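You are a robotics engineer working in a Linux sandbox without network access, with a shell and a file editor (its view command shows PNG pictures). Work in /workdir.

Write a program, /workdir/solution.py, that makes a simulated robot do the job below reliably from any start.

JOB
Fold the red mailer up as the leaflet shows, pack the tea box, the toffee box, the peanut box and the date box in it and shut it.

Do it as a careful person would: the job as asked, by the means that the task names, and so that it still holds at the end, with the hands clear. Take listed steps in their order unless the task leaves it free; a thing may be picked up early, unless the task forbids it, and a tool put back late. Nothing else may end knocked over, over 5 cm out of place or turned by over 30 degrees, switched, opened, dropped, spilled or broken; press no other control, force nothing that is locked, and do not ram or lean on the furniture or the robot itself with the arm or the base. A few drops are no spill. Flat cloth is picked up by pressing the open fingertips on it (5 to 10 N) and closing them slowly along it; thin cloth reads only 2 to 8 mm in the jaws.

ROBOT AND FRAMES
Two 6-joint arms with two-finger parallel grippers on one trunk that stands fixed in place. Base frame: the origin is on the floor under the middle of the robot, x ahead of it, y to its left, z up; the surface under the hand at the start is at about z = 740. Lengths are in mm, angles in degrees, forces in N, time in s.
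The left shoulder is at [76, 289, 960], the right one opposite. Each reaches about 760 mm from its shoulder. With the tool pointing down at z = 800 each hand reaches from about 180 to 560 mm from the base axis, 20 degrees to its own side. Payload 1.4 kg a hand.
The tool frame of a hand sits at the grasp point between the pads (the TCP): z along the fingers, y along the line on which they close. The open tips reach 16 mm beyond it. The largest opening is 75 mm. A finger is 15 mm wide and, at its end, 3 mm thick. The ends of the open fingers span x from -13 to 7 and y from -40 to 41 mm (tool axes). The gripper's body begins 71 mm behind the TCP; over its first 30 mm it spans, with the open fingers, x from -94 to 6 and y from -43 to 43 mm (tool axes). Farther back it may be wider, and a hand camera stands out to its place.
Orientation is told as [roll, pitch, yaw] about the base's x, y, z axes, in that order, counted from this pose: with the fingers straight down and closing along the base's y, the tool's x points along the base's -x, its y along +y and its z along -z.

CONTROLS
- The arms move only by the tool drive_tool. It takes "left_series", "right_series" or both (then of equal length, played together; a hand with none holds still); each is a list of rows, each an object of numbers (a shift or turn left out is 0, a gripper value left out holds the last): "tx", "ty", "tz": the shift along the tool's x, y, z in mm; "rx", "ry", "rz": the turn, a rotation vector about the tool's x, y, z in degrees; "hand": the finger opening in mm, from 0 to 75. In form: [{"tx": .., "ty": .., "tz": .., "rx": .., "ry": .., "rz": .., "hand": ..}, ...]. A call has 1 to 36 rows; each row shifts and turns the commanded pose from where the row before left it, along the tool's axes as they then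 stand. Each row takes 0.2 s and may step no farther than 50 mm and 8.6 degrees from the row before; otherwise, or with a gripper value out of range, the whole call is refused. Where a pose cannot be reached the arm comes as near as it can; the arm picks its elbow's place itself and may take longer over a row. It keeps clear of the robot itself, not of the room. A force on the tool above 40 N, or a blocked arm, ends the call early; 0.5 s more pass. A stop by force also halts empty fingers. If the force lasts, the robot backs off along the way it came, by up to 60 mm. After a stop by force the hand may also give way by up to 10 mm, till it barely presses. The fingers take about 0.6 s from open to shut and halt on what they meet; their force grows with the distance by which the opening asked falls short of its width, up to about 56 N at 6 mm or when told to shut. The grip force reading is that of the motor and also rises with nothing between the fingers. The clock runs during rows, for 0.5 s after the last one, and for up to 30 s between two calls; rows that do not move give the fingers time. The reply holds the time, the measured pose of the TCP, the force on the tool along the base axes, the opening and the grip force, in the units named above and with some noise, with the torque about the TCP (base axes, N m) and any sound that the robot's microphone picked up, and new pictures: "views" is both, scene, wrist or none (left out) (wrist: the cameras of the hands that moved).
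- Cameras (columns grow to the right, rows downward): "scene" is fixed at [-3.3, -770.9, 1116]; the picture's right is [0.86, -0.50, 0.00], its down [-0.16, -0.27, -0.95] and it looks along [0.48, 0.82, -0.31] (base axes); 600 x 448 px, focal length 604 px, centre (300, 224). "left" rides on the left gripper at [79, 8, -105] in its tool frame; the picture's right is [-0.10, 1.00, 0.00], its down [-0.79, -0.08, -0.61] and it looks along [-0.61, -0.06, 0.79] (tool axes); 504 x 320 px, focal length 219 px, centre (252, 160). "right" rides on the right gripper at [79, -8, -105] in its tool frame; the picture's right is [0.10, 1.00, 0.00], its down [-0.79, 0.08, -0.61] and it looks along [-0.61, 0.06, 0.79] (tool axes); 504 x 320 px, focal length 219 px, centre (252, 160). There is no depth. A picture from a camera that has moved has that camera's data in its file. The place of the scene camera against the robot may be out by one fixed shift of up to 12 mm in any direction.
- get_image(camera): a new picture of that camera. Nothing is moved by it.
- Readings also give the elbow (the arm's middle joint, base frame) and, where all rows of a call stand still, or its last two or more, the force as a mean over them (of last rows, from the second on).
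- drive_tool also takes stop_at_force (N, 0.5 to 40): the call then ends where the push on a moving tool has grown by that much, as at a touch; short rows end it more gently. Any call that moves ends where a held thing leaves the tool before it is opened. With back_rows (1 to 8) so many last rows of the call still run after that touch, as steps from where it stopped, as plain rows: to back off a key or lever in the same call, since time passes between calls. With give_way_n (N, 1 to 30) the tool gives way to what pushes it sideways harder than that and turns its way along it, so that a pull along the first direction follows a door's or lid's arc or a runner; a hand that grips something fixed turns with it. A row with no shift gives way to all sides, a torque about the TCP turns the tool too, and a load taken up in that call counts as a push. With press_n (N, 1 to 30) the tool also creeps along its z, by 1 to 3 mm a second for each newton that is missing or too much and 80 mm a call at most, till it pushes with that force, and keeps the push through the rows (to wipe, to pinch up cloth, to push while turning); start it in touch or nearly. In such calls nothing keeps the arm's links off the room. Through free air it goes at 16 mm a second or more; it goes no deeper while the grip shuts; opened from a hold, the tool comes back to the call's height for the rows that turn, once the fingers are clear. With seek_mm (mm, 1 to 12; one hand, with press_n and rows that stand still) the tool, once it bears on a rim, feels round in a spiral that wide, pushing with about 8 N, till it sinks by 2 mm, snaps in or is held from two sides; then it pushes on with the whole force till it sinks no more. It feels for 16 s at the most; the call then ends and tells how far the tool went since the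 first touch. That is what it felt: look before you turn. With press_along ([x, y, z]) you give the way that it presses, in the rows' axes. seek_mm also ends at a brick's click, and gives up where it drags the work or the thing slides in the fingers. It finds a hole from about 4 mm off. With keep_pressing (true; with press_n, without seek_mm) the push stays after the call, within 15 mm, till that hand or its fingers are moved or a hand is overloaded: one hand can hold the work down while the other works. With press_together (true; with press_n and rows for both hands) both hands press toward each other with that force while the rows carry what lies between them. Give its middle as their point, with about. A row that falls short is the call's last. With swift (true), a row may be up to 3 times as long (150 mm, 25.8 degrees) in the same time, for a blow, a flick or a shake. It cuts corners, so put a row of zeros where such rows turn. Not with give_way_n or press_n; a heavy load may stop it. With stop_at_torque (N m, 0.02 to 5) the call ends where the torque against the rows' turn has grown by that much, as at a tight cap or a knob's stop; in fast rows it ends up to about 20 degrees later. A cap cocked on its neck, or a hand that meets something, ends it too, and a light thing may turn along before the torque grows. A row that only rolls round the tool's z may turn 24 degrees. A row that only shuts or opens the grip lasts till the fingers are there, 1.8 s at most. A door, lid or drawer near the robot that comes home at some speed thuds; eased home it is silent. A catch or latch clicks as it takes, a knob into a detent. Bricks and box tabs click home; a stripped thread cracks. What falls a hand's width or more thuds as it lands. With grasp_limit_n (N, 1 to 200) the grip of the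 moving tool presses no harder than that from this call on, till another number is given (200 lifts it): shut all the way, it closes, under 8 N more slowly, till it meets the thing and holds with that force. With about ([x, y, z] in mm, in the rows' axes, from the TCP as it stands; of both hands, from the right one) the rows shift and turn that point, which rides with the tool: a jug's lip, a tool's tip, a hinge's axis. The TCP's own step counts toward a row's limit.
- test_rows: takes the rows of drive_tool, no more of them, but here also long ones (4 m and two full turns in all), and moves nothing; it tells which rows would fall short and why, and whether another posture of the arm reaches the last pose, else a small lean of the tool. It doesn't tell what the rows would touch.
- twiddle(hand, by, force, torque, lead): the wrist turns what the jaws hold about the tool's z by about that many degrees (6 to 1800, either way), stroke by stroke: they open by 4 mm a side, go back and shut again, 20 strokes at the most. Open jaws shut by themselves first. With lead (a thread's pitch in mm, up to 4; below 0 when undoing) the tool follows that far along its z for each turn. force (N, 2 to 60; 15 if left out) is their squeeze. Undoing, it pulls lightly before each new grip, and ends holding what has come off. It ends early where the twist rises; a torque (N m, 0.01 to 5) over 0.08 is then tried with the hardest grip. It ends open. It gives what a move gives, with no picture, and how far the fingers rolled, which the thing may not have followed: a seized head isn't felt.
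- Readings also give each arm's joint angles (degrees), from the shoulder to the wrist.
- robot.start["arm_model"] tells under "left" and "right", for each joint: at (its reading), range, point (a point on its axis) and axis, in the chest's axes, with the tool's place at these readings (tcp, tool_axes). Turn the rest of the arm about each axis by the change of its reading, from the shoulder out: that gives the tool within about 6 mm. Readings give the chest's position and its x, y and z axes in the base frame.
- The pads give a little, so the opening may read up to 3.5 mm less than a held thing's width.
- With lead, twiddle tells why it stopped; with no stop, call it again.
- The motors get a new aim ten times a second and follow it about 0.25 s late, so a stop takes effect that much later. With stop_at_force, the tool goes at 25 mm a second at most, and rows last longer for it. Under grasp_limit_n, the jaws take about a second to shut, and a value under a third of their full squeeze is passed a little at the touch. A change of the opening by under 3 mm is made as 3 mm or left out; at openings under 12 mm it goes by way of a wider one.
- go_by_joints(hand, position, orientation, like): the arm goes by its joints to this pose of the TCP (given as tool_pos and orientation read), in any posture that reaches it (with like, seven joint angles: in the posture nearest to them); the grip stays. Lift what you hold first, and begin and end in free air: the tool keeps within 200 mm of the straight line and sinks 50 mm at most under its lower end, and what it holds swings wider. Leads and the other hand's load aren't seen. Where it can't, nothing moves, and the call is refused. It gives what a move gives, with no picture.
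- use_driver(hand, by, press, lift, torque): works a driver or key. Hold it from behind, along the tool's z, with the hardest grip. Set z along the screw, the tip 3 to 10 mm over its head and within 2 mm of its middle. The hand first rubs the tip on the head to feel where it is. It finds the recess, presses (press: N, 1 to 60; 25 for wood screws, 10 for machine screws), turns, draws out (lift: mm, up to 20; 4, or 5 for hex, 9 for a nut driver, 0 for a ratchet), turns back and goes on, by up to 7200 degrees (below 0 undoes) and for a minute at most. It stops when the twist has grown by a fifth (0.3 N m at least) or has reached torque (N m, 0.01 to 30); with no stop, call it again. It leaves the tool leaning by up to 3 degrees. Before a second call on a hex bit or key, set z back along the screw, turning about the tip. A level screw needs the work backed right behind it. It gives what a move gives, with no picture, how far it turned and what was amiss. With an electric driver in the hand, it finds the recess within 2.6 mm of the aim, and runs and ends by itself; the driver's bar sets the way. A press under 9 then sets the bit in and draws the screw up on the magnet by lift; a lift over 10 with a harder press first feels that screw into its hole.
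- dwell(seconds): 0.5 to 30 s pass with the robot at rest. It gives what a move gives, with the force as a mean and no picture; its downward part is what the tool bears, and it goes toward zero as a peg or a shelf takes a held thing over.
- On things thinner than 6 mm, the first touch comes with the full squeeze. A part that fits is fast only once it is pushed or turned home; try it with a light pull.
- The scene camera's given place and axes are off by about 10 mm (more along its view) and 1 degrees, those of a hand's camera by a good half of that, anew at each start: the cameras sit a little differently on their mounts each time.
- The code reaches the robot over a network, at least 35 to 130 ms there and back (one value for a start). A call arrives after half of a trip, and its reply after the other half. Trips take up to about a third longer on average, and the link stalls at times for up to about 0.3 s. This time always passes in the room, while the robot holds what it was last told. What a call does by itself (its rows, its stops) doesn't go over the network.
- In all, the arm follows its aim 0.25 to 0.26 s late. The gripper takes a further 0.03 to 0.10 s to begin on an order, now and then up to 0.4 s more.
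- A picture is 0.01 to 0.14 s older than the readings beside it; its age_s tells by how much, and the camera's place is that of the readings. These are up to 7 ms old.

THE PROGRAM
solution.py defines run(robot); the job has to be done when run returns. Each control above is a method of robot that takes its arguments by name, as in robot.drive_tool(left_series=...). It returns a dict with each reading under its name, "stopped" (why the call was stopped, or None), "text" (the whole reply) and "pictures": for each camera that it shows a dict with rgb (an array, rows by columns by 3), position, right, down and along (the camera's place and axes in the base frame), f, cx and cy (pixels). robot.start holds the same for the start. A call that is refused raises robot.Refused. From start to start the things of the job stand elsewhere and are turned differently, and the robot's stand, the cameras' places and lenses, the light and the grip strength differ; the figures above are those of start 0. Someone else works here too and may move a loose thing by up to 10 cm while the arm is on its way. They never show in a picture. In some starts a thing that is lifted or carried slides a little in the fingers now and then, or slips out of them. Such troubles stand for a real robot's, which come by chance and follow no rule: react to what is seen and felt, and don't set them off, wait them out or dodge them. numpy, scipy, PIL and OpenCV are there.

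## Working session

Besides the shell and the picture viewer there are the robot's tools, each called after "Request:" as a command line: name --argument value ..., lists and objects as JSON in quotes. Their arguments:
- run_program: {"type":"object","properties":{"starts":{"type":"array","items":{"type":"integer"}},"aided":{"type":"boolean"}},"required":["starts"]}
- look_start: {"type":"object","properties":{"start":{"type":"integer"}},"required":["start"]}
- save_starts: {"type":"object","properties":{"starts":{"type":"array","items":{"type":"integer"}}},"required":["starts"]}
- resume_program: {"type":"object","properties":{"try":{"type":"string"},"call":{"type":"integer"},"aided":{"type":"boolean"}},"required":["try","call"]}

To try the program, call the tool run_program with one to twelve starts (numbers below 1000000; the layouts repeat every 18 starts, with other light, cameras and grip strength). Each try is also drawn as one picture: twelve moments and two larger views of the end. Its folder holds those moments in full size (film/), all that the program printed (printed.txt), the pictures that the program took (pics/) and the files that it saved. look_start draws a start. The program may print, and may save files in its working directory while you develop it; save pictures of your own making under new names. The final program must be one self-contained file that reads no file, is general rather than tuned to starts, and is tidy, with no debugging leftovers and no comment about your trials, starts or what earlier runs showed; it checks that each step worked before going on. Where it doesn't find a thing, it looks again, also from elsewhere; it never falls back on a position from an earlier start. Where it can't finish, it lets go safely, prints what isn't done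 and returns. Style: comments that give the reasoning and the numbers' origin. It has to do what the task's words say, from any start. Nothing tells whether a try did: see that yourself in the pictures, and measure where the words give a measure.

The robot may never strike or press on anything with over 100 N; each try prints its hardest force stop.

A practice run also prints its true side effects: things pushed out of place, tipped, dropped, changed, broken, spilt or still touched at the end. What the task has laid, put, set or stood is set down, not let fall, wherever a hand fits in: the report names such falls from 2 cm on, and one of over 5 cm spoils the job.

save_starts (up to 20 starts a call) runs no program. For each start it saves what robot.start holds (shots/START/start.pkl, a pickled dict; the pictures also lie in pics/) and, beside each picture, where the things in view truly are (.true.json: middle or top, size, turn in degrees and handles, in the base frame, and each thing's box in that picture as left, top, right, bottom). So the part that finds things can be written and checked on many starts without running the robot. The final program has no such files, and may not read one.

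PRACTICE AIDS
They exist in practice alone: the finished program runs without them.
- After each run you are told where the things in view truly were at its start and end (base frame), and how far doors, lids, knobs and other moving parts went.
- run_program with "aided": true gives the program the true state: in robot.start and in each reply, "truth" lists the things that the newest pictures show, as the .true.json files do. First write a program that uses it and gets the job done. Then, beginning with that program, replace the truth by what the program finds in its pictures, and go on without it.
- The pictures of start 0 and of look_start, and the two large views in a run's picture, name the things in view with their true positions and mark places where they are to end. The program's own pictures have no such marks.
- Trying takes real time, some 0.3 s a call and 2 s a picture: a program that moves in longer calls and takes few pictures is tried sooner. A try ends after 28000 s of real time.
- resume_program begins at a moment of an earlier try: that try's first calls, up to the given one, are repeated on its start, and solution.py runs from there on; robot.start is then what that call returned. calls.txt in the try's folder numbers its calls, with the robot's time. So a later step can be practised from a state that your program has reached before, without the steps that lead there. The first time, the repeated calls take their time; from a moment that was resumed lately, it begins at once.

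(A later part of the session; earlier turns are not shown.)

Request:
run_program --starts '[18,20,21,24,26,29,30,33]' --aided true

```text
start 18: the program ran to its end; ended at 804 s after 433 calls; force stops 0; side effects: none; picture: runs/054_start18/film.png
truly, at the start (base frame, mm): red mailer middle [434.0, -33.0, 741.0], turned -116.0 degrees; tea box middle [622.0, 195.0, 749.0], turned 154.0 degrees; red mailer inside top [438.0, -34.0, 743.0], turned -116.0 degrees; toffee box middle [391.0, 245.0, 749.0], turned -84.0 degrees; peanut box middle [538.0, -379.0, 749.0], turned 90.0 degrees; date box middle [623.0, -273.0, 749.0], turned -30.0 degrees; red mailer front wall middle [361.0, 4.0, 741.0], turned to 0.0 degrees (shut 90.0, open 0.0); red mailer left front ear middle [412.0, 104.0, 741.0], turned to -0.0 degrees (shut 90.0, open 0.0); red mailer right front ear middle [312.0, -98.0, 741.0], turned to -0.0 degrees (shut 90.0, open 0.0); red mailer left outer wall middle [489.0, 78.0, 741.0], turned to -0.0 degrees (shut 90.0, open 0.0); red mailer left wall top middle [504.0, 109.0, 741.0], turned to -0.0 degrees (shut 90.0, open 0.0); red mailer left inner wall middle [519.0, 138.0, 741.0], turned to -0.0 degrees (shut 90.0, open 0.0); red mailer right outer wall middle [379.0, -144.0, 741.0], turned to -0.0 degrees (shut 90.0, open 0.0); red mailer back wall middle [508.0, -69.0, 741.0], turned to -0.0 degrees (shut 90.0, open 0.0); red mailer left back ear middle [556.0, 32.0, 741.0], turned to 0.0 degrees (shut 90.0, open 0.0); red mailer right wall top middle [364.0, -174.0, 741.0], turned to -0.0 degrees (shut 90.0, open 0.0)
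truly, at the end (base frame, mm): red mailer right wall top middle [403.0, -90.0, 803.0], turned to 84.8 degrees (shut 90.0, open 0.0); red mailer left wall top middle [392.0, 90.0, 803.0], turned to 83.9 degrees (shut 90.0, open 0.0); red mailer right lid wing middle [404.0, -81.0, 778.0], turned to 91.0 degrees (shut 90.0, open 0.0); red mailer right outer wall middle [403.0, -93.0, 772.0], turned to 89.6 degrees (shut 90.0, open 0.0); red mailer right inner wall middle [403.0, -86.0, 773.0], turned to 94.5 degrees (shut 90.0, open 0.0); red mailer left outer wall middle [392.0, 94.0, 772.0], turned to 89.6 degrees (shut 90.0, open 0.0); red mailer left lid wing middle [394.0, 81.0, 778.0], turned to 92.6 degrees (shut 90.0, open 0.0); red mailer left inner wall middle [392.0, 87.0, 774.0], turned to 95.4 degrees (shut 90.0, open 0.0); red mailer lid middle [398.0, 0.0, 800.0], turned to 91.4 degrees (shut 90.0, open 0.0); red mailer back wall middle [448.0, 3.0, 772.0], turned to 91.2 degrees (shut 90.0, open 0.0); red mailer front wall middle [346.0, -3.0, 772.0], turned to 89.2 degrees (shut 90.0, open 0.0)
truly, parts that move: red mailer front wall turns from 90 (shut) to 0 (open) degrees: 0 at the start, 0 to 142.6 on the way, 89.2 at the end; red mailer left front ear turns from 90 (shut) to 0 (open) degrees: -0 at the start, -12.9 to 153.3 on the way, 89.5 at the end; red mailer right front ear turns from 90 (shut) to 0 (open) degrees: -0 at the start, -12.9 to 156.9 on the way, 89.5 at the end; red mailer left outer wall turns from 90 (shut) to 0 (open) degrees: -0 at the start, -0 to 90.5 on the way, 89.6 at the end; red mailer left wall top turns from 90 (shut) to 0 (open) degrees: -0 at the start, -0 to 93.8 on the way, 83.9 at the end; red mailer left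 inner wall turns from 90 (shut) to 0 (open) degrees: -0 at the start, -0.2 to 111.4 on the way, 95.4 at the end; red mailer right outer wall turns from 90 (shut) to 0 (open) degrees: -0 at the start, -0 to 90.4 on the way, 89.6 at the end; red mailer back wall turns from 90 (shut) to 0 (open) degrees: -0 at the start, -0 to 144.8 on the way, 91.2 at the end

start 20: the program ran to its end; ended at 830 s after 548 calls; force stops 0; side effects: none; picture: runs/054_start20/film.png
truly, at the start (base frame, mm): red mailer middle [455.0, -42.0, 741.0], turned -85.0 degrees; tea box middle [665.0, 293.0, 749.0], turned 81.0 degrees; red mailer inside top [459.0, -42.0, 743.0], turned -85.0 degrees; toffee box middle [482.0, 299.0, 749.0], turned -99.0 degrees; peanut box middle [557.0, -346.0, 749.0], turned -158.0 degrees; date box middle [489.0, -442.0, 749.0], turned -46.0 degrees; red mailer left front ear middle [365.0, 63.0, 741.0], turned to -0.0 degrees (shut 90.0, open 0.0); red mailer left outer wall middle [445.0, 81.0, 741.0], turned to -0.0 degrees (shut 90.0, open 0.0); red mailer left wall top middle [442.0, 115.0, 741.0], turned to -0.0 degrees (shut 90.0, open 0.0); red mailer left inner wall middle [439.0, 148.0, 741.0], turned to -0.0 degrees (shut 90.0, open 0.0); red mailer front wall middle [373.0, -49.0, 741.0], turned to 0.0 degrees (shut 90.0, open 0.0); red mailer left back ear middle [526.0, 76.0, 741.0], turned to 0.0 degrees (shut 90.0, open 0.0); red mailer right front ear middle [384.0, -161.0, 741.0], turned to -0.0 degrees (shut 90.0, open 0.0); red mailer back wall middle [537.0, -36.0, 741.0], turned to -0.0 degrees (shut 90.0, open 0.0); red mailer right outer wall middle [465.0, -166.0, 741.0], turned to -0.0 degrees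 (shut 90.0, open 0.0); red mailer right wall top middle [468.0, -200.0, 741.0], turned to -0.0 degrees (shut 90.0, open 0.0)
truly, at the end (base frame, mm): red mailer middle [419.0, -7.0, 741.0], turned -89.0 degrees; tea box middle [444.0, -38.0, 752.0], turned 86.0 degrees; red mailer inside top [423.0, -7.0, 743.0], turned -89.0 degrees; toffee box middle [445.0, 31.0, 752.0], turned -93.0 degrees; peanut box middle [557.0, -346.0, 749.0], turned -158.0 degrees; date box middle [489.0, -442.0, 749.0], turned -46.0 degrees; red mailer right lid wing middle [469.0, -111.0, 852.0], turned to 1.2 degrees (shut 90.0, open 0.0); red mailer left lid wing middle [466.0, 98.0, 852.0], turned to 1.4 degrees (shut 90.0, open 0.0); red mailer left wall top middle [418.0, 83.0, 803.0], turned to 80.1 degrees (shut 90.0, open 0.0); red mailer right wall top middle [420.0, -97.0, 803.0], turned to 87.5 degrees (shut 90.0, open 0.0); red mailer tuck flap middle [462.0, -6.0, 929.0], turned to 1.0 degrees (shut 90.0, open 0.0); red mailer right outer wall middle [420.0, -101.0, 772.0], turned to 89.5 degrees (shut 90.0, open 0.0); red mailer left outer wall middle [418.0, 86.0, 772.0], turned to 89.6 degrees (shut 90.0, open 0.0); red mailer left inner wall middle [418.0, 79.0, 774.0], turned to 99.1 degrees (shut 90.0, open 0.0); red mailer right inner wall middle [420.0, -93.0, 773.0], turned to 91.8 degrees (shut 90.0, open 0.0); red mailer right back ear middle [450.0, -97.0, 771.0], turned to 89.4 degrees (shut 90.0, open 0.0)
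truly, parts that move: red mailer left front ear turns from 90 (shut) to 0 (open) degrees: -0 at the start, -7.5 to 159 on the way, 89.5 at the end; red mailer left outer wall turns from 90 (shut) to 0 (open) degrees: -0 at the start, -0.1 to 90.6 on the way, 89.6 at the end; red mailer left wall top turns from 90 (shut) to 0 (open) degrees: -0 at the start, -0 to 97.3 on the way, 80.1 at the end; red mailer left inner wall turns from 90 (shut) to 0 (open) degrees: -0 at the start, -0 to 110.7 on the way, 99.1 at the end; red mailer front wall turns from 90 (shut) to 0 (open) degrees: 0 at the start, 0 to 140.1 on the way, 90.6 at the end; red mailer left back ear turns from 90 (shut) to 0 (open) degrees: 0 at the start, -30.5 to 146.2 on the way, 89.5 at the end; red mailer right front ear turns from 90 (shut) to 0 (open) degrees: -0 at the start, -7.5 to 159.6 on the way, 89.5 at the end; red mailer back wall turns from 90 (shut) to 0 (open) degrees: -0 at the start, -0 to 134.9 on the way, 89.4 at the end

start 21: the program ran to its end; ended at 231 s after 150 calls; force stops 0; side effects: none; picture: runs/054_start21/film.png
truly, at the start (base frame, mm): red mailer middle [415.0, 22.0, 741.0], turned -171.0 degrees; tea box middle [432.0, 280.0, 749.0], turned 134.0 degrees; red mailer inside top [416.0, 19.0, 743.0], turned -171.0 degrees; toffee box middle [346.0, 187.0, 749.0], turned -117.0 degrees; peanut box middle [323.0, -317.0, 749.0], turned 170.0 degrees; date box middle [467.0, -444.0, 749.0], turned -39.0 degrees; red mailer right front ear middle [291.0, 85.0, 741.0], turned to -0.0 degrees (shut 90.0, open 0.0); red mailer front wall middle [402.0, 103.0, 741.0], turned to 0.0 degrees (shut 90.0, open 0.0); red mailer right outer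 wall middle [292.0, 3.0, 741.0], turned to -0.0 degrees (shut 90.0, open 0.0); red mailer right wall top middle [259.0, -2.0, 741.0], turned to -0.0 degrees (shut 90.0, open 0.0); red mailer right inner wall middle [226.0, -7.0, 741.0], turned to -0.0 degrees (shut 90.0, open 0.0); red mailer right lid wing middle [337.0, -154.0, 741.0], turned to 0.0 degrees (shut 90.0, open 0.0); red mailer right back ear middle [316.0, -74.0, 741.0], turned to 0.0 degrees (shut 90.0, open 0.0); red mailer left front ear middle [514.0, 119.0, 741.0], turned to -0.0 degrees (shut 90.0, open 0.0); red mailer back wall middle [428.0, -59.0, 741.0], turned to -0.0 degrees (shut 90.0, open 0.0); red mailer lid middle [440.0, -138.0, 741.0], turned to -0.0 degrees (shut 90.0, open 0.0)
truly, at the end (base frame, mm): red mailer middle [425.0, 0.0, 754.0], turned -89.0 degrees; tea box middle [409.0, 347.0, 749.0], turned 90.0 degrees; red mailer inside top [429.0, 0.0, 755.0], turned -89.0 degrees; toffee box middle [489.0, 346.0, 749.0], turned -90.0 degrees; peanut box middle [405.0, -343.0, 749.0], turned 90.0 degrees; date box middle [467.0, -444.0, 749.0], turned -39.0 degrees; red mailer right front ear middle [362.0, -113.0, 792.0], turned to 0.0 degrees (shut 90.0, open 0.0); red mailer left front ear middle [360.0, 112.0, 792.0], turned to 0.0 degrees (shut 90.0, open 0.0); red mailer left inner wall middle [424.0, 191.0, 755.0], turned to 0.0 degrees (shut 90.0, open 0.0); red mailer left wall top middle [424.0, 158.0, 754.0], turned to 0.2 degrees (shut 90.0, open 0.0); red mailer right inner wall middle [427.0, -191.0, 755.0], turned to 0.0 degrees (shut 90.0, open 0.0); red mailer right wall top middle [427.0, -158.0, 755.0], turned to 0.0 degrees (shut 90.0, open 0.0); red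 mailer left outer wall middle [424.0, 124.0, 754.0], turned to 0.4 degrees (shut 90.0, open 0.0); red mailer right outer wall middle [426.0, -124.0, 754.0], turned to 0.5 degrees (shut 90.0, open 0.0); red mailer left back ear middle [503.0, 113.0, 742.0], turned to 0.0 degrees (shut 90.0, open 0.0); red mailer right back ear middle [505.0, -112.0, 742.0], turned to 0.4 degrees (shut 90.0, open 0.0)
truly, parts that move: red mailer right front ear turns from 90 (shut) to 0 (open) degrees: -0 at the start, -0 to -0 on the way, 0 at the end; red mailer front wall turns from 90 (shut) to 0 (open) degrees: 0 at the start, -0.1 to 87.3 on the way, 46.9 at the end; red mailer right outer wall turns from 90 (shut) to 0 (open) degrees: -0 at the start, -0 to 1.7 on the way, 0.5 at the end; red mailer right wall top turns from 90 (shut) to 0 (open) degrees: -0 at the start, -0 to -0 on the way, 0 at the end; red mailer right inner wall turns from 90 (shut) to 0 (open) degrees: -0 at the start, -0 to -0 on the way, 0 at the end; red mailer right lid wing turns from 90 (shut) to 0 (open) degrees: 0 at the start, 0 to 12 on the way, 1.4 at the end; red mailer right back ear turns from 90 (shut) to 0 (open) degrees: 0 at the start, 0 to 0.4 on the way, 0.4 at the end; red mailer left front ear turns from 90 (shut) to 0 (open) degrees: -0 at the start, -0 to -0 on the way, 0 at the end

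start 24: the program ran to its end; ended at 820 s after 428 calls; force stops 2, the hardest at 40 N; side effects: none; picture: runs/054_start24/film.png
truly, at the start (base frame, mm): red mailer middle [336.0, -204.0, 741.0], turned -129.0 degrees; tea box middle [510.0, 166.0, 749.0], turned 113.0 degrees; red mailer inside top [339.0, -206.0, 743.0], turned -129.0 degrees; toffee box middle [394.0, 161.0, 749.0], turned 120.0 degrees; peanut box middle [534.0, -520.0, 749.0], turned 38.0 degrees; date box middle [404.0, -528.0, 749.0], turned -93.0 degrees; red mailer right back ear middle [327.0, -342.0, 741.0], turned to 0.0 degrees (shut 90.0, open 0.0); red mailer left front ear middle [345.0, -66.0, 741.0], turned to -0.0 degrees (shut 90.0, open 0.0); red mailer right wall top middle [236.0, -326.0, 741.0], turned to -0.0 degrees (shut 90.0, open 0.0); red mailer right inner wall middle [215.0, -352.0, 741.0], turned to -0.0 degrees (shut 90.0, open 0.0); red mailer right outer wall middle [258.0, -300.0, 741.0], turned to -0.0 degrees (shut 90.0, open 0.0); red mailer right lid wing middle [396.0, -388.0, 741.0], turned to 0.0 degrees (shut 90.0, open 0.0); red mailer front wall middle [273.0, -152.0, 741.0], turned to 0.0 degrees (shut 90.0, open 0.0); red mailer back wall middle [400.0, -256.0, 741.0], turned to -0.0 degrees (shut 90.0, open 0.0); red mailer left outer wall middle [415.0, -108.0, 741.0], turned to -0.0 degrees (shut 90.0, open 0.0); red mailer right front ear middle [203.0, -240.0, 741.0], turned to -0.0 degrees (shut 90.0, open 0.0)
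truly, at the end (base frame, mm): red mailer middle [420.0, 3.0, 741.0], turned -85.0 degrees; tea box middle [393.0, 41.0, 752.0], turned 96.0 degrees; red mailer inside top [424.0, 3.0, 743.0], turned -85.0 degrees; toffee box middle [447.0, 44.0, 752.0], turned 96.0 degrees; peanut box middle [398.0, -30.0, 752.0], turned 93.0 degrees; date box middle [442.0, -26.0, 752.0], turned -85.0 degrees; red mailer right lid wing middle [482.0, -97.0, 852.0], turned to 0.3 degrees (shut 90.0, open 0.0); red mailer left lid wing middle [465.0, 111.0, 852.0], turned to 1.2 degrees (shut 90.0, open 0.0); red mailer right wall top middle [427.0, -87.0, 803.0], turned to 81.9 degrees (shut 90.0, open 0.0); red mailer tuck flap middle [458.0, 6.0, 920.0], turned to 51.6 degrees (shut 90.0, open 0.0); red mailer left wall top middle [413.0, 93.0, 803.0], turned to 82.2 degrees (shut 90.0, open 0.0); red mailer right outer wall middle [427.0, -90.0, 772.0], turned to 89.6 degrees (shut 90.0, open 0.0); red mailer right inner wall middle [427.0, -83.0, 774.0], turned to 97.3 degrees (shut 90.0, open 0.0); red mailer left outer wall middle [412.0, 96.0, 772.0], turned to 89.6 degrees (shut 90.0, open 0.0); red mailer lid middle [474.0, 7.0, 852.0], turned to -4.9 degrees (shut 90.0, open 0.0); red mailer left inner wall middle [413.0, 89.0, 774.0], turned to 97.0 degrees (shut 90.0, open 0.0)
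truly, parts that move: red mailer right back ear turns from 90 (shut) to 0 (open) degrees: 0 at the start, -27.8 to 149.1 on the way, 89.5 at the end; red mailer left front ear turns from 90 (shut) to 0 (open) degrees: -0 at the start, -11.5 to 153.7 on the way, 89.5 at the end; red mailer right wall top turns from 90 (shut) to 0 (open) degrees: -0 at the start, -0.1 to 99.5 on the way, 81.9 at the end; red mailer right inner wall turns from 90 (shut) to 0 (open) degrees: -0 at the start, -0 to 108.1 on the way, 97.3 at the end; red mailer right outer wall turns from 90 (shut) to 0 (open) degrees: -0 at the start, -0 to 90.5 on the way, 89.6 at the end; red mailer right lid wing turns from 90 (shut) to 0 (open) degrees: 0 at the start, -15.9 to 61.6 on the way, 0.3 at the end; red mailer front wall turns from 90 (shut) to 0 (open) degrees: 0 at the start, 0 to 142 on the way, 89.3 at the end; red mailer back wall turns from 90 (shut) to 0 (open) degrees: -0 at the start, -0 to 148.3 on the way, 90.7 at the end

start 26: the program ran to its end; ended at 819 s after 435 calls; force stops 0; side effects: none; picture: runs/054_start26/film.png
truly, at the start (base frame, mm): red mailer middle [460.0, 101.0, 741.0], turned 113.0 degrees; tea box middle [343.0, 415.0, 749.0], turned -173.0 degrees; red mailer inside top [456.0, 99.0, 743.0], turned 113.0 degrees; toffee box middle [287.0, 275.0, 749.0], turned -175.0 degrees; peanut box middle [343.0, -175.0, 749.0], turned -19.0 degrees; date box middle [540.0, -212.0, 749.0], turned 86.0 degrees; red mailer left lid wing middle [351.0, -59.0, 741.0], turned to 0.0 degrees (shut 90.0, open 0.0); red mailer left back ear middle [430.0, -34.0, 741.0], turned to 0.0 degrees (shut 90.0, open 0.0); red mailer tuck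 flap middle [240.0, 7.0, 741.0], turned to -0.0 degrees (shut 90.0, open 0.0); red mailer lid middle [311.0, 37.0, 741.0], turned to -0.0 degrees (shut 90.0, open 0.0); red mailer back wall middle [384.0, 69.0, 741.0], turned to -0.0 degrees (shut 90.0, open 0.0); red mailer right inner wall middle [385.0, 276.0, 741.0], turned to -0.0 degrees (shut 90.0, open 0.0); red mailer right back ear middle [342.0, 173.0, 741.0], turned to 0.0 degrees (shut 90.0, open 0.0); red mailer right wall top middle [398.0, 246.0, 741.0], turned to -0.0 degrees (shut 90.0, open 0.0); red mailer left outer wall middle [509.0, -13.0, 741.0], turned to -0.0 degrees (shut 90.0, open 0.0); red mailer left wall top middle [522.0, -44.0, 741.0], turned to -0.0 degrees (shut 90.0, open 0.0)
truly, at the end (base frame, mm): red mailer middle [436.0, -3.0, 741.0], turned -84.0 degrees; tea box middle [454.0, 41.0, 752.0], turned 94.0 degrees; red mailer inside top [440.0, -2.0, 743.0], turned -84.0 degrees; toffee box middle [411.0, 30.0, 752.0], turned 96.0 degrees; peanut box middle [464.0, -32.0, 752.0], turned -85.0 degrees; date box middle [420.0, -39.0, 752.0], turned 94.0 degrees; red mailer left lid wing middle [477.0, 106.0, 852.0], turned to 1.3 degrees (shut 90.0, open 0.0); red mailer right lid wing middle [497.0, -101.0, 853.0], turned to 7.7 degrees (shut 90.0, open 0.0); red mailer right wall top middle [445.0, -93.0, 803.0], turned to 85.5 degrees (shut 90.0, open 0.0); red mailer left wall top middle [426.0, 87.0, 803.0], turned to 79.6 degrees (shut 90.0, open 0.0); red mailer tuck flap middle [471.0, 1.0, 919.0], turned to 53.7 degrees (shut 90.0, open 0.0); red mailer right outer wall middle [446.0, -96.0, 772.0], turned to 89.6 degrees (shut 90.0, open 0.0); red mailer left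 outer wall middle [426.0, 90.0, 772.0], turned to 89.6 degrees (shut 90.0, open 0.0); red mailer right inner wall middle [445.0, -89.0, 773.0], turned to 93.8 degrees (shut 90.0, open 0.0); red mailer left inner wall middle [427.0, 83.0, 774.0], turned to 99.7 degrees (shut 90.0, open 0.0); red mailer left back ear middle [455.0, 90.0, 770.0], turned to 89.5 degrees (shut 90.0, open 0.0)
truly, parts that move: red mailer left lid wing turns from 90 (shut) to 0 (open) degrees: 0 at the start, 0 to 4.8 on the way, 1.3 at the end; red mailer left back ear turns from 90 (shut) to 0 (open) degrees: 0 at the start, -24.2 to 143.4 on the way, 89.5 at the end; red mailer tuck flap turns from 90 (shut) to 0 (open) degrees: -0 at the start, -1.9 to 105.2 on the way, 53.7 at the end; red mailer lid turns from 90 (shut) to 0 (open) degrees: -0 at the start, -23.1 to 14.3 on the way, -3.9 at the end; red mailer back wall turns from 90 (shut) to 0 (open) degrees: -0 at the start, -0 to 129.7 on the way, 90.8 at the end; red mailer right inner wall turns from 90 (shut) to 0 (open) degrees: -0 at the start, -0 to 107.2 on the way, 93.8 at the end; red mailer right back ear turns from 90 (shut) to 0 (open) degrees: 0 at the start, -24.2 to 138.1 on the way, 89.5 at the end; red mailer right wall top turns from 90 (shut) to 0 (open) degrees: -0 at the start, -0.1 to 99.4 on the way, 85.5 at the end

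start 29: the program ran to its end; ended at 447 s after 221 calls; force stops 0; side effects: none; picture: runs/054_start29/film.png
truly, at the start (base frame, mm): red mailer middle [482.0, -96.0, 741.0], turned -99.0 degrees; tea box middle [613.0, 77.0, 749.0], turned 170.0 degrees; red mailer inside top [486.0, -97.0, 743.0], turned -99.0 degrees; toffee box middle [579.0, 267.0, 749.0], turned 152.0 degrees; peanut box middle [468.0, -405.0, 749.0], turned 161.0 degrees; date box middle [683.0, -310.0, 749.0], turned -23.0 degrees; red mailer left front ear middle [421.0, 28.0, 741.0], turned to -0.0 degrees (shut 90.0, open 0.0); red mailer right front ear middle [384.0, -194.0, 741.0], turned to -0.0 degrees (shut 90.0, open 0.0); red mailer front wall middle [402.0, -83.0, 741.0], turned to 0.0 degrees (shut 90.0, open 0.0); red mailer left wall top middle [508.0, 60.0, 741.0], turned to -0.0 degrees (shut 90.0, open 0.0); red mailer left inner wall middle [513.0, 92.0, 741.0], turned to -0.0 degrees (shut 90.0, open 0.0); red mailer left outer wall middle [502.0, 26.0, 741.0], turned to -0.0 degrees (shut 90.0, open 0.0); red mailer right outer wall middle [462.0, -219.0, 741.0], turned to -0.0 degrees (shut 90.0, open 0.0); red mailer right wall top middle [456.0, -252.0, 741.0], turned to -0.0 degrees (shut 90.0, open 0.0); red mailer right inner wall middle [451.0, -284.0, 741.0], turned to -0.0 degrees (shut 90.0, open 0.0); red mailer left back ear middle [580.0, 2.0, 741.0], turned to 0.0 degrees (shut 90.0, open 0.0)
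truly, at the end (base frame, mm): red mailer middle [417.0, 4.0, 741.0], turned -87.0 degrees; tea box middle [467.0, 353.0, 749.0], turned -90.0 degrees; red mailer inside top [421.0, 4.0, 743.0], turned -87.0 degrees; toffee box middle [390.0, 350.0, 749.0], turned 90.0 degrees; peanut box middle [468.0, -405.0, 749.0], turned 161.0 degrees; date box middle [353.0, -348.0, 749.0], turned -89.0 degrees; red mailer left lid wing middle [479.0, 112.0, 851.0], turned to 1.4 degrees (shut 90.0, open 0.0); red mailer right lid wing middle [491.0, -96.0, 851.0], turned to 1.4 degrees (shut 90.0, open 0.0); red mailer left inner wall middle [411.0, 108.0, 808.0], turned to 63.1 degrees (shut 90.0, open 0.0); red mailer left wall top middle [410.0, 135.0, 793.0], turned to 40.8 degrees (shut 90.0, open 0.0); red mailer tuck flap middle [497.0, 8.0, 927.0], turned to 0.4 degrees (shut 90.0, open 0.0); red mailer left outer wall middle [411.0, 116.0, 765.0], turned to 51.3 degrees (shut 90.0, open 0.0); red mailer left back ear middle [446.0, 100.0, 774.0], turned to 79.0 degrees (shut 90.0, open 0.0); red mailer right back ear middle [456.0, -87.0, 774.0], turned to 82.7 degrees (shut 90.0, open 0.0); red mailer left front ear middle [380.0, 93.0, 773.0], turned to 87.3 degrees (shut 90.0, open 0.0); red mailer right front ear middle [390.0, -88.0, 773.0], turned to 88.3 degrees (shut 90.0, open 0.0)
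truly, parts that move: red mailer left front ear turns from 90 (shut) to 0 (open) degrees: -0 at the start, -17.4 to 152.4 on the way, 87.3 at the end; red mailer right front ear turns from 90 (shut) to 0 (open) degrees: -0 at the start, -17.4 to 154.7 on the way, 88.3 at the end; red mailer front wall turns from 90 (shut) to 0 (open) degrees: 0 at the start, 0 to 144.8 on the way, 84.7 at the end; red mailer left wall top turns from 90 (shut) to 0 (open) degrees: -0 at the start, -0.2 to 72.4 on the way, 40.8 at the end; red mailer left inner wall turns from 90 (shut) to 0 (open) degrees: -0 at the start, -0 to 114.7 on the way, 63.1 at the end; red mailer left outer wall turns from 90 (shut) to 0 (open) degrees: -0 at the start, -0.2 to 90.5 on the way, 51.3 at the end; red mailer right outer wall turns from 90 (shut) to 0 (open) degrees: -0 at the start, -0 to 4.4 on the way, 0.6 at the end; red mailer right wall top turns from 90 (shut) to 0 (open) degrees: -0 at the start, -0.1 to 0.7 on the way, 0.7 at the end

start 30: the program ran to its end; ended at 275 s after 148 calls; force stops 0; side effects: none; picture: runs/054_start30/film.png
truly, at the start (base frame, mm): red mailer middle [471.0, -69.0, 741.0], turned -64.0 degrees; tea box middle [452.0, 321.0, 749.0], turned 129.0 degrees; red mailer inside top [475.0, -68.0, 743.0], turned -64.0 degrees; toffee box middle [686.0, 220.0, 749.0], turned 27.0 degrees; peanut box middle [328.0, -327.0, 749.0], turned 25.0 degrees; date box middle [444.0, -396.0, 749.0], turned 141.0 degrees; red mailer right front ear middle [447.0, -206.0, 741.0], turned to -0.0 degrees (shut 90.0, open 0.0); red mailer front wall middle [397.0, -105.0, 741.0], turned to 0.0 degrees (shut 90.0, open 0.0); red mailer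 right outer wall middle [524.0, -181.0, 741.0], turned to -0.0 degrees (shut 90.0, open 0.0); red mailer right wall top middle [539.0, -212.0, 741.0], turned to -0.0 degrees (shut 90.0, open 0.0); red mailer right inner wall middle [553.0, -241.0, 741.0], turned to -0.0 degrees (shut 90.0, open 0.0); red mailer left front ear middle [350.0, -3.0, 741.0], turned to -0.0 degrees (shut 90.0, open 0.0); red mailer right back ear middle [592.0, -136.0, 741.0], turned to 0.0 degrees (shut 90.0, open 0.0); red mailer left outer wall middle [417.0, 43.0, 741.0], turned to -0.0 degrees (shut 90.0, open 0.0); red mailer back wall middle [545.0, -34.0, 741.0], turned to -0.0 degrees (shut 90.0, open 0.0); red mailer left wall top middle [403.0, 73.0, 741.0], turned to -0.0 degrees (shut 90.0, open 0.0)
truly, at the end (base frame, mm): red mailer middle [428.0, -6.0, 741.0], turned -87.0 degrees; tea box middle [408.0, 348.0, 749.0], turned 90.0 degrees; red mailer inside top [432.0, -6.0, 743.0], turned -87.0 degrees; toffee box middle [490.0, 350.0, 749.0], turned 90.0 degrees; peanut box middle [328.0, -327.0, 749.0], turned 25.0 degrees; date box middle [444.0, -396.0, 749.0], turned 141.0 degrees; red mailer left inner wall middle [417.0, 185.0, 742.0], turned to -0.0 degrees (shut 90.0, open 0.0); red mailer left wall top middle [419.0, 152.0, 742.0], turned to 0.1 degrees (shut 90.0, open 0.0); red mailer right inner wall middle [438.0, -196.0, 742.0], turned to -0.0 degrees (shut 90.0, open 0.0); red mailer right wall top middle [436.0, -164.0, 742.0], turned to 0.0 degrees (shut 90.0, open 0.0); red mailer left outer wall middle [421.0, 118.0, 742.0], turned to 0.0 degrees (shut 90.0, open 0.0); red mailer right outer wall middle [434.0, -130.0, 742.0], turned to 0.0 degrees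 (shut 90.0, open 0.0); red mailer left back ear middle [502.0, 111.0, 742.0], turned to 0.0 degrees (shut 90.0, open 0.0); red mailer right back ear middle [514.0, -114.0, 742.0], turned to 0.0 degrees (shut 90.0, open 0.0); red mailer left front ear middle [341.0, 102.0, 742.0], turned to 0.0 degrees (shut 90.0, open 0.0); red mailer right front ear middle [353.0, -123.0, 742.0], turned to 0.0 degrees (shut 90.0, open 0.0)
truly, parts that move: red mailer right front ear turns from 90 (shut) to 0 (open) degrees: -0 at the start, -0 to -0 on the way, 0 at the end; red mailer front wall turns from 90 (shut) to 0 (open) degrees: 0 at the start, 0 to 0 on the way, 0 at the end; red mailer right outer wall turns from 90 (shut) to 0 (open) degrees: -0 at the start, -0 to -0 on the way, 0 at the end; red mailer right wall top turns from 90 (shut) to 0 (open) degrees: -0 at the start, -0 to 0.2 on the way, 0 at the end; red mailer right inner wall turns from 90 (shut) to 0 (open) degrees: -0 at the start, -0 to -0 on the way, -0 at the end; red mailer left front ear turns from 90 (shut) to 0 (open) degrees: -0 at the start, -0 to -0 on the way, 0 at the end; red mailer right back ear turns from 90 (shut) to 0 (open) degrees: 0 at the start, 0 to 0 on the way, 0 at the end; red mailer left outer wall turns from 90 (shut) to 0 (open) degrees: -0 at the start, -0 to -0 on the way, 0 at the end

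start 33: the program ran to its end; ended at 737 s after 403 calls; force stops 0; side effects: none; picture: runs/054_start33/film.png
truly, at the start (base frame, mm): red mailer middle [403.0, -84.0, 741.0], turned -141.0 degrees; tea box middle [497.0, 267.0, 749.0], turned -179.0 degrees; red mailer inside top [406.0, -87.0, 743.0], turned -141.0 degrees; toffee box middle [556.0, 178.0, 749.0], turned 63.0 degrees; peanut box middle [411.0, -455.0, 749.0], turned -38.0 degrees; date box middle [619.0, -356.0, 749.0], turned -42.0 degrees; red mailer right back ear middle [366.0, -217.0, 741.0], turned to 0.0 degrees (shut 90.0, open 0.0); red mailer right lid wing middle [423.0, -276.0, 741.0], turned to 0.0 degrees (shut 90.0, open 0.0); red mailer right outer wall middle [306.0, -162.0, 741.0], turned to -0.0 degrees (shut 90.0, open 0.0); red mailer right wall top middle [280.0, -183.0, 741.0], turned to -0.0 degrees (shut 90.0, open 0.0); red mailer right inner wall middle [254.0, -204.0, 741.0], turned to -0.0 degrees (shut 90.0, open 0.0); red mailer back wall middle [454.0, -148.0, 741.0], turned to -0.0 degrees (shut 90.0, open 0.0); red mailer lid middle [505.0, -211.0, 741.0], turned to -0.0 degrees (shut 90.0, open 0.0); red mailer right front ear middle [265.0, -92.0, 741.0], turned to -0.0 degrees (shut 90.0, open 0.0); red mailer tuck flap middle [553.0, -271.0, 741.0], turned to -0.0 degrees (shut 90.0, open 0.0); red mailer front wall middle [352.0, -21.0, 741.0], turned to 0.0 degrees (shut 90.0, open 0.0)
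truly, at the end (base frame, mm): red mailer middle [409.0, -6.0, 741.0], turned -90.0 degrees; red mailer left wall top middle [410.0, 85.0, 803.0], turned to 82.9 degrees (shut 90.0, open 0.0); red mailer right wall top middle [409.0, -96.0, 803.0], turned to 81.2 degrees (shut 90.0, open 0.0); red mailer left lid wing middle [411.0, 76.0, 778.0], turned to 91.1 degrees (shut 90.0, open 0.0); red mailer left outer wall middle [410.0, 88.0, 772.0], turned to 89.6 degrees (shut 90.0, open 0.0); red mailer left inner wall middle [410.0, 81.0, 774.0], turned to 96.4 degrees (shut 90.0, open 0.0); red mailer right lid wing middle [411.0, -87.0, 778.0], turned to 90.3 degrees (shut 90.0, open 0.0); red mailer right outer wall middle [409.0, -99.0, 772.0], turned to 89.6 degrees (shut 90.0, open 0.0); red mailer right inner wall middle [409.0, -92.0, 774.0], turned to 98.0 degrees (shut 90.0, open 0.0); red mailer lid middle [410.0, -6.0, 800.0], turned to 91.5 degrees (shut 90.0, open 0.0); red mailer back wall middle [460.0, -6.0, 772.0], turned to 91.2 degrees (shut 90.0, open 0.0); red mailer front wall middle [358.0, -5.0, 772.0], turned to 89.2 degrees (shut 90.0, open 0.0); leaflet middle [821.0, -112.0, 873.0], turned -105.0 degrees
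truly, parts that move: red mailer right back ear turns from 90 (shut) to 0 (open) degrees: 0 at the start, -23.2 to 146.5 on the way, 89.5 at the end; red mailer right lid wing turns from 90 (shut) to 0 (open) degrees: 0 at the start, -0.2 to 172 on the way, 90.3 at the end; red mailer right outer wall turns from 90 (shut) to 0 (open) degrees: -0 at the start, -0 to 90.5 on the way, 89.6 at the end; red mailer right wall top turns from 90 (shut) to 0 (open) degrees: -0 at the start, -0.1 to 99.6 on the way, 81.2 at the end; red mailer right inner wall turns from 90 (shut) to 0 (open) degrees: -0 at the start, -0 to 110.6 on the way, 98 at the end; red mailer back wall turns from 90 (shut) to 0 (open) degrees: -0 at the start, -0 to 146.4 on the way, 91.2 at the end; red mailer lid turns from 90 (shut) to 0 (open) degrees: -0 at the start, -24 to 91.5 on the way, 91.5 at the end; red mailer right front ear turns from 90 (shut) to 0 (open) degrees: -0 at the start, -20.8 to 155.2 on the way, 89.4 at the end
```

```bash
cd /workdir; ./s
```

```text
#18 | m0.70 | |. | m0.64 | BAC47 | FRO49 | BAC86 | FRO83 | RFE90 RBE82 | LFE88 LBE83 | LI96 | RI96 |. [.262 the date box isn't seen in the mailer] RR71/84 LR70/84 RR66/84 LBE76/89 LR70/84 RR66/84 LBE75/89 LR67/84 RR62/84 [.317 the tea box isn't seen in the mailer] LR67/84 RR62/84 LR64/84 RR60/85 | TUC52 LBE76/90 LR62/84 RR58/85 | LR59/84 RW91 RR57/85 | LW93 LR58/84 RR56/85 | LID91 TUC88 LR56/84 RR55/85 [.430 Giving up: it didn't work in 1 tries. ] end #433 t804 cpu24
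#20 | m0.59 | |. | m0.66 | BAC47 | FRO49 | BAC88 LBE-13 | FRO81 | RFE91 RBE81 | LFE91 LBE83 | LI99 | RI92 |. [253 tof True d(1,17,1) z3] L273d(0,0,-0)s0.66 RR75/88 [.270 the tea box isn't seen in the mailer] [.285 the tea box isn't in view] RR72/88 [.295 the tea box is out of reach] [.310 ~] LR66/80 RR68/88 [.320 ~] [.335 ~] LR64/80 RR65/88 [.345 ~] [.360 ~] LR63/80 RR63/88 [.370 ~] [.385 ~] LR62/80 RR61/88 [.395 ~] [.410 ~] LR62/80 RR59/88 [.420 ~] [.435 ~] LR61/80 RR57/88 [.445 ~] [.460 ~] LR61/80 RR56/88 [.470 ~] [.485 ~] LR61/80 RR55/88 [.495 ~] [.510 ~] LR60/80 RR55/88 [.520 ~] [.535 ~] LR60/80 RR54/88 [.545 Giving up: it didn't work in 12 tries. ] end #548 t829 cpu28
#21 | m0.67 | [.40 the tea box is no longer there] |.. | m0.66 | BAC44 | L140d(-5,-1,-2)s0.15 FRO45/71 BAC46/-22 [.137 the mailer isn't seen as expected] L150d(-5,-1,-2)s0.14 FRO45/71 BAC46/-22 [.147 Giving up: the mailer isn't seen as expected. ] end #150 t231 cpu12
#24 | m0.49 | |.. | m0.71 | BAC46 | FRO49 | BAC87 | FRO82 | RFE88 RBE85 | LFE88 LBE83 | LI98 | RI98 | [.244 stopped in row 6 (left hand): the force on the tool passed its limit at 40 N (the readings are from after the stop); the commanded] [.258 ~]. LR69/82 LR69/82 LR66/82 RR67/81 LR66/82 RR68/81 LR63/82 RR66/82 | TUC52 LR61/82 RR65/82 | LR59/82 RW20 RR64/82 LR57/82 RW-4 RR63/82 LR56/82 RR63/82 [.425 Giving up: it didn't work in 3 tries. ] end #428 t819 cpu24
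#26 | m0.64 | |..... | m0.67 | BAC47 | FRO49 | BAC85 | FRO84 | RFE87 RBE78 | LFE87 LBE81 | LI100 | RI95 |. RBE89 LBE77/90 LR65/80 RR72/85 LR65/80 RR72/85 LBE77/90 LR63/80 RR68/85 | TUC54 LR62/80 RR65/85 | LR61/80 RW18 RR63/86 LR61/80 RW-4 RR60/86 LR60/80 RW8 RR58/86 [.432 Giving up: it didn't work in 3 tries. ] end #435 t818 cpu26
#29 | m0.53 | |. | m0.59 | BAC48 | FRO49 | BAC86 | FRO85 | RFE88 RBE83 | LFE87 LBE78 | [.211 the left wall's tab didn't click] LR94/41 LI-1/63 [.218 Giving up: it didn't work in 1 tries. ] end #221 t446 cpu14
#30 | m0.57 | |.. | m0.99 | [.145 Giving up: it didn't work in 4 tries. ] end #148 t275 cpu9
#33 | m0.56 [17 dat True d(1,-13,0) z0] | |.. | m0.70 | BAC44 | FRO47 | L127d(1,1,-1)s0.63 BAC85 | L139d(0,-0,0)s0.68 FRO85 LID16/1 | RFE88 RBE83 | LFE88 LBE82 | L210d(-0,-1,-0)s0.66 LID10/1 LW-8/1 LI97 | L241d(1,0,0)s0.68 LID9/1 RI99 | L251d(-1,-1,-0)s0.67. L271d(-2,0,1)s0.68 LR70/83 LR70/83 LR67/83 RR68/81 | TUC54 LR64/83 RR66/81 | LR62/83 RW90 RR65/81 | LW91 LR60/83 RR64/81 | LID92 TUC88 LR58/83 RR61/81 [.400 The mailer is folded, packed and shut.] end #403 t737 cpu24
```

View /workdir/runs/054_start33/film.png

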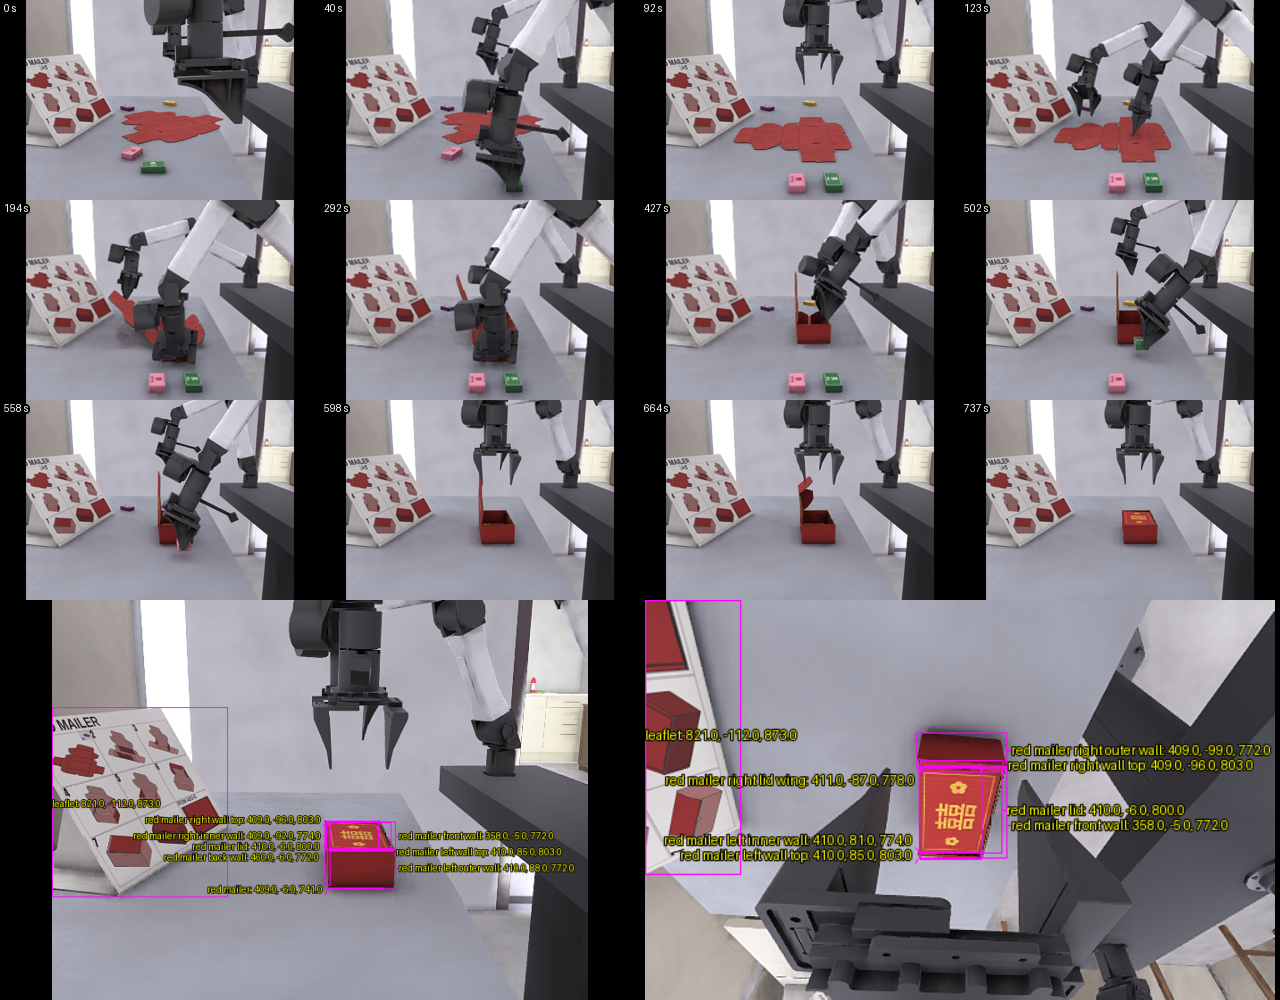

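```bash
cd /workdir; sed -n '/== lift the back/,$p' runs/054_start30/out.txt | head -36 | cut -c1-170; echo; sed -n '/== lift the back/,/== stand/p' runs/054_start21/out.txt | head -36| cut -c1-170
```

```text
== lift the back wall #84 t114
  .85 press:1152 l(7,22,10)F(-0,-0,1)o0 r(203,-108,33)F(-0,0,1)o50  
  .86 press:1153 l(3,25,-1)F(0,-0,-22)o0  
  .87 lift_back:1187 r(203,-108,1)F(-0,-0,1)o50  
  .88 lift_back:1189 r(185,-101,0)F(-2,1,-4)o50  
  .89 lift_back:1198 l(7,24,0)F(3,-1,-22)o0 r(164,-91,-0)F(-3,2,-4)o51  
  .90 lift_back:1199 r(109,-87,60)F(-0,-0,1)o50  
  .91 lift_back:1200 l(4,25,-1)F(0,-0,-22)o0 r(200,-107,37)F(-0,-0,0)o50  
  .92 lift_back:1201 r(165,-90,2)F(-2,-0,0)o50  
  .93 lift_back:1202 r(20,-104,121)F(-1,-1,2)o50  
  .94 lift_back:1203  
  .95 lift_back:1205 r(144,-165,118)F(-0,-0,0)o50  
  .96 lift_back:1207 l(-2,80,93)F(-0,0,-0)o0 r(125,-213,134)F(-1,-1,2)o50 M=(427,-6,3)  
  .97 lift_back:1208 l(7,177,203)F(-0,-0,3)o75 r(7,-176,206)F(-0,0,0)o75  
 look 100 (413,-9,2) d(-1,-0,-0) s0.96 BAC=1/0 0.3s
  .101 press:1152 l(9,19,13)F(0,-0,-1)o19 r(202,-108,30)F(-1,-0,1)o50  
  .102 press:1153 l(4,24,-1)F(-0,-0,-22)o0  
  .103 lift_back:1187 r(203,-108,1)F(0,0,-1)o50  
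  .104 lift_back:1189 r(185,-101,1)F(-3,1,-3)o50  
  .105 lift_back:1198 l(7,21,0)F(3,-1,-22)o0 r(165,-91,0)F(-3,2,-4)o50  
  .106 lift_back:1199 r(111,-88,60)F(-0,0,-0)o50  
  .107 lift_back:1200 l(3,22,-2)F(-0,0,-22)o0 r(199,-108,37)F(-0,-0,1)o50  
  .108 lift_back:1201 r(166,-91,2)F(-1,1,-1)o50  
  .109 lift_back:1202 r(21,-104,121)F(-0,-1,1)o50  
  .110 lift_back:1203  
  .111 lift_back:1205 r(146,-164,119)F(0,0,-1)o50  
  .112 lift_back:1207 l(-1,80,95)F(0,-0,-1)o0 r(126,-214,135)F(-0,0,-0)o50  
  .113 lift_back:1208 l(9,176,203)F(-0,-0,0)o75 r(7,-175,203)F(-0,0,2)o75 BAC=-2  
 look 116 (413,-9,2) d(-1,-1,-0) s0.96 BAC=1/-2 0.3s
  .117 press:1152 l(6,22,10)F(-0,0,1)o11 r(205,-106,27)F(-0,-0,0)o50 BAC=0  
  .118 press:1153 l(2,23,-2)F(0,0,-21)o0  
  .119 lift_back:1187 r(204,-107,1)F(1,0,-1)o50  
  .120 lift_back:1189 r(186,-100,-0)F(-3,1,-3)o50  
  .121 lift_back:1198 l(6,21,1)F(3,-1,-23)o0 r(166,-91,0)F(-3,2,-4)o50  
  .122 lift_back:1199 r(111,-86,59)F(-0,-0,0)o50  
  .123 lift_back:1200 l(4,23,-1)F(0,0,-22)o0 r(201,-108,35)F(-0,-0,0)o50  

== lift the back wall #109 t151
  .110 press:1152 l(8,21,11)F(-1,-0,1)o0 r(204,-105,30)F(0,-0,0)o50  
  .111 press:1153 l(2,20,-4)F(-0,0,-20)o0 M=(422,11,-5)  
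  .112 lift_back:1187 r(202,-106,-3)F(0,0,-0)o50  
  .113 lift_back:1189 r(193,-103,-4)F(-4,1,-2)o51  
  .114 lift_back:1198 l(7,19,-1)F(2,-1,-19)o0 r(190,-102,-4)F(-7,2,-2)o51 M=(422,12,-5)  
  .115 lift_back:1199 r(162,-103,72)F(-7,2,0)o51 BAC=21 LID=14 M=(417,14,-6) RW=12  
  .116 lift_back:1200 l(-1,21,-4)F(-0,0,-20)o0 r(200,-106,32)F(-1,-1,2)o50 BAC=4 LID=0 RW=1  
  .117 lift_back:1201 r(188,-99,2)F(-3,2,-2)o51  
  .118 lift_back:1202 r(41,-100,127)F(-2,-0,-1)o50 BAC=87 LID=7 RW=6 TUC=-2  
  .119 lift_back:1203  
  .120 lift_back:1205 r(145,-162,114)F(-0,-1,1)o50 BAC=44 LID=1 RW=2  
  .121 lift_back:1207 l(-2,81,91)F(-1,-0,1)o0 r(125,-213,134)F(0,-0,-0)o50 M=(418,14,-6)  
  .122 lift_back:1208 l(10,175,202)F(-0,-0,0)o75 r(8,-175,207)F(0,-0,-1)o75  
 look 125 (408,15,-6) d(0,-0,-0) s0.94 BAC=46/44 0.3s
== lift the front wall #125 t192
  .126 lift_front:1231 l(113,27,104)F(-0,0,0)o3 r(-66,-107,154)F(1,0,-0)o61 FRO=2  
  .127 lift_front:1232 l(156,30,2)F(-0,0,-3)o0 FRO=0 M=(433,12,-6) TUC=0 tilt=43  
  .128 lift_front:1233 r(-48,-45,100)F(1,1,-1)o61  
  .129 shut_on_card:1212 r(-41,-42,106)F(0,1,-1)o3 FRO=14 M=(434,13,-6) tilt=45  
  .130 lift_front:1235 l(114,190,135)F(-1,0,1)o0 BAC=-64  
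  .131 lift_front:1237 r(-52,-32,61)F(-2,-2,1)o3 BAC=18 FRO=48 M=(435,10,0) RO=2 tilt=15  
  .132 lift_front:1238 r(-41,-37,41)F(-2,-4,-0)o3 BAC=4 FRO=87 M=(431,8,1) tilt=2  
  .133 lift_front:1239  
  .134 lift_front:1240 r(-64,-42,37)F(-0,-1,-1)o3 BAC=14 FRO=71 M=(421,0,0) tilt=0  
  .135 lift_front:1241 r(-62,-40,40)F(-0,-1,1)o60 FRO=47 M=(425,0,1) RO=0 tilt=14  
  .136 lift_front:1243 r(-77,-79,77)F(-0,-1,1)o60 BAC=-22  
  .137 lift_front:1244 l(6,175,206)F(0,0,1)o75 r(6,-176,205)F(-0,0,1)o75 FRO=71  
 look 140 (410,0,0) d(-5,-1,-2) s0.15 FRO=45/71 BAC=46/-22 1.3s
Trying to lift the front wall: the mailer isn't seen as expected
  .141 withdraw:814 l(3,174,207)F(0,0,0)o75  
  .142 withdraw:815 l(3,218,257)F(0,0,-1)o75 FRO=47  
  .143 withdraw:814 r(6,-175,205)F(-0,0,-0)o75  
  .144 withdraw:815 r(9,-219,255)F(0,-0,-2)o75 FRO=71  
  .145 withdraw:818 l(7,174,207)F(0,0,-0)o75 r(10,-172,205)F(0,-0,-3)o75  
  .146 find_commands:344 l(6,176,200)F(-0,-0,2)o75 r(6,-175,199)F(0,0,1)o75  
```

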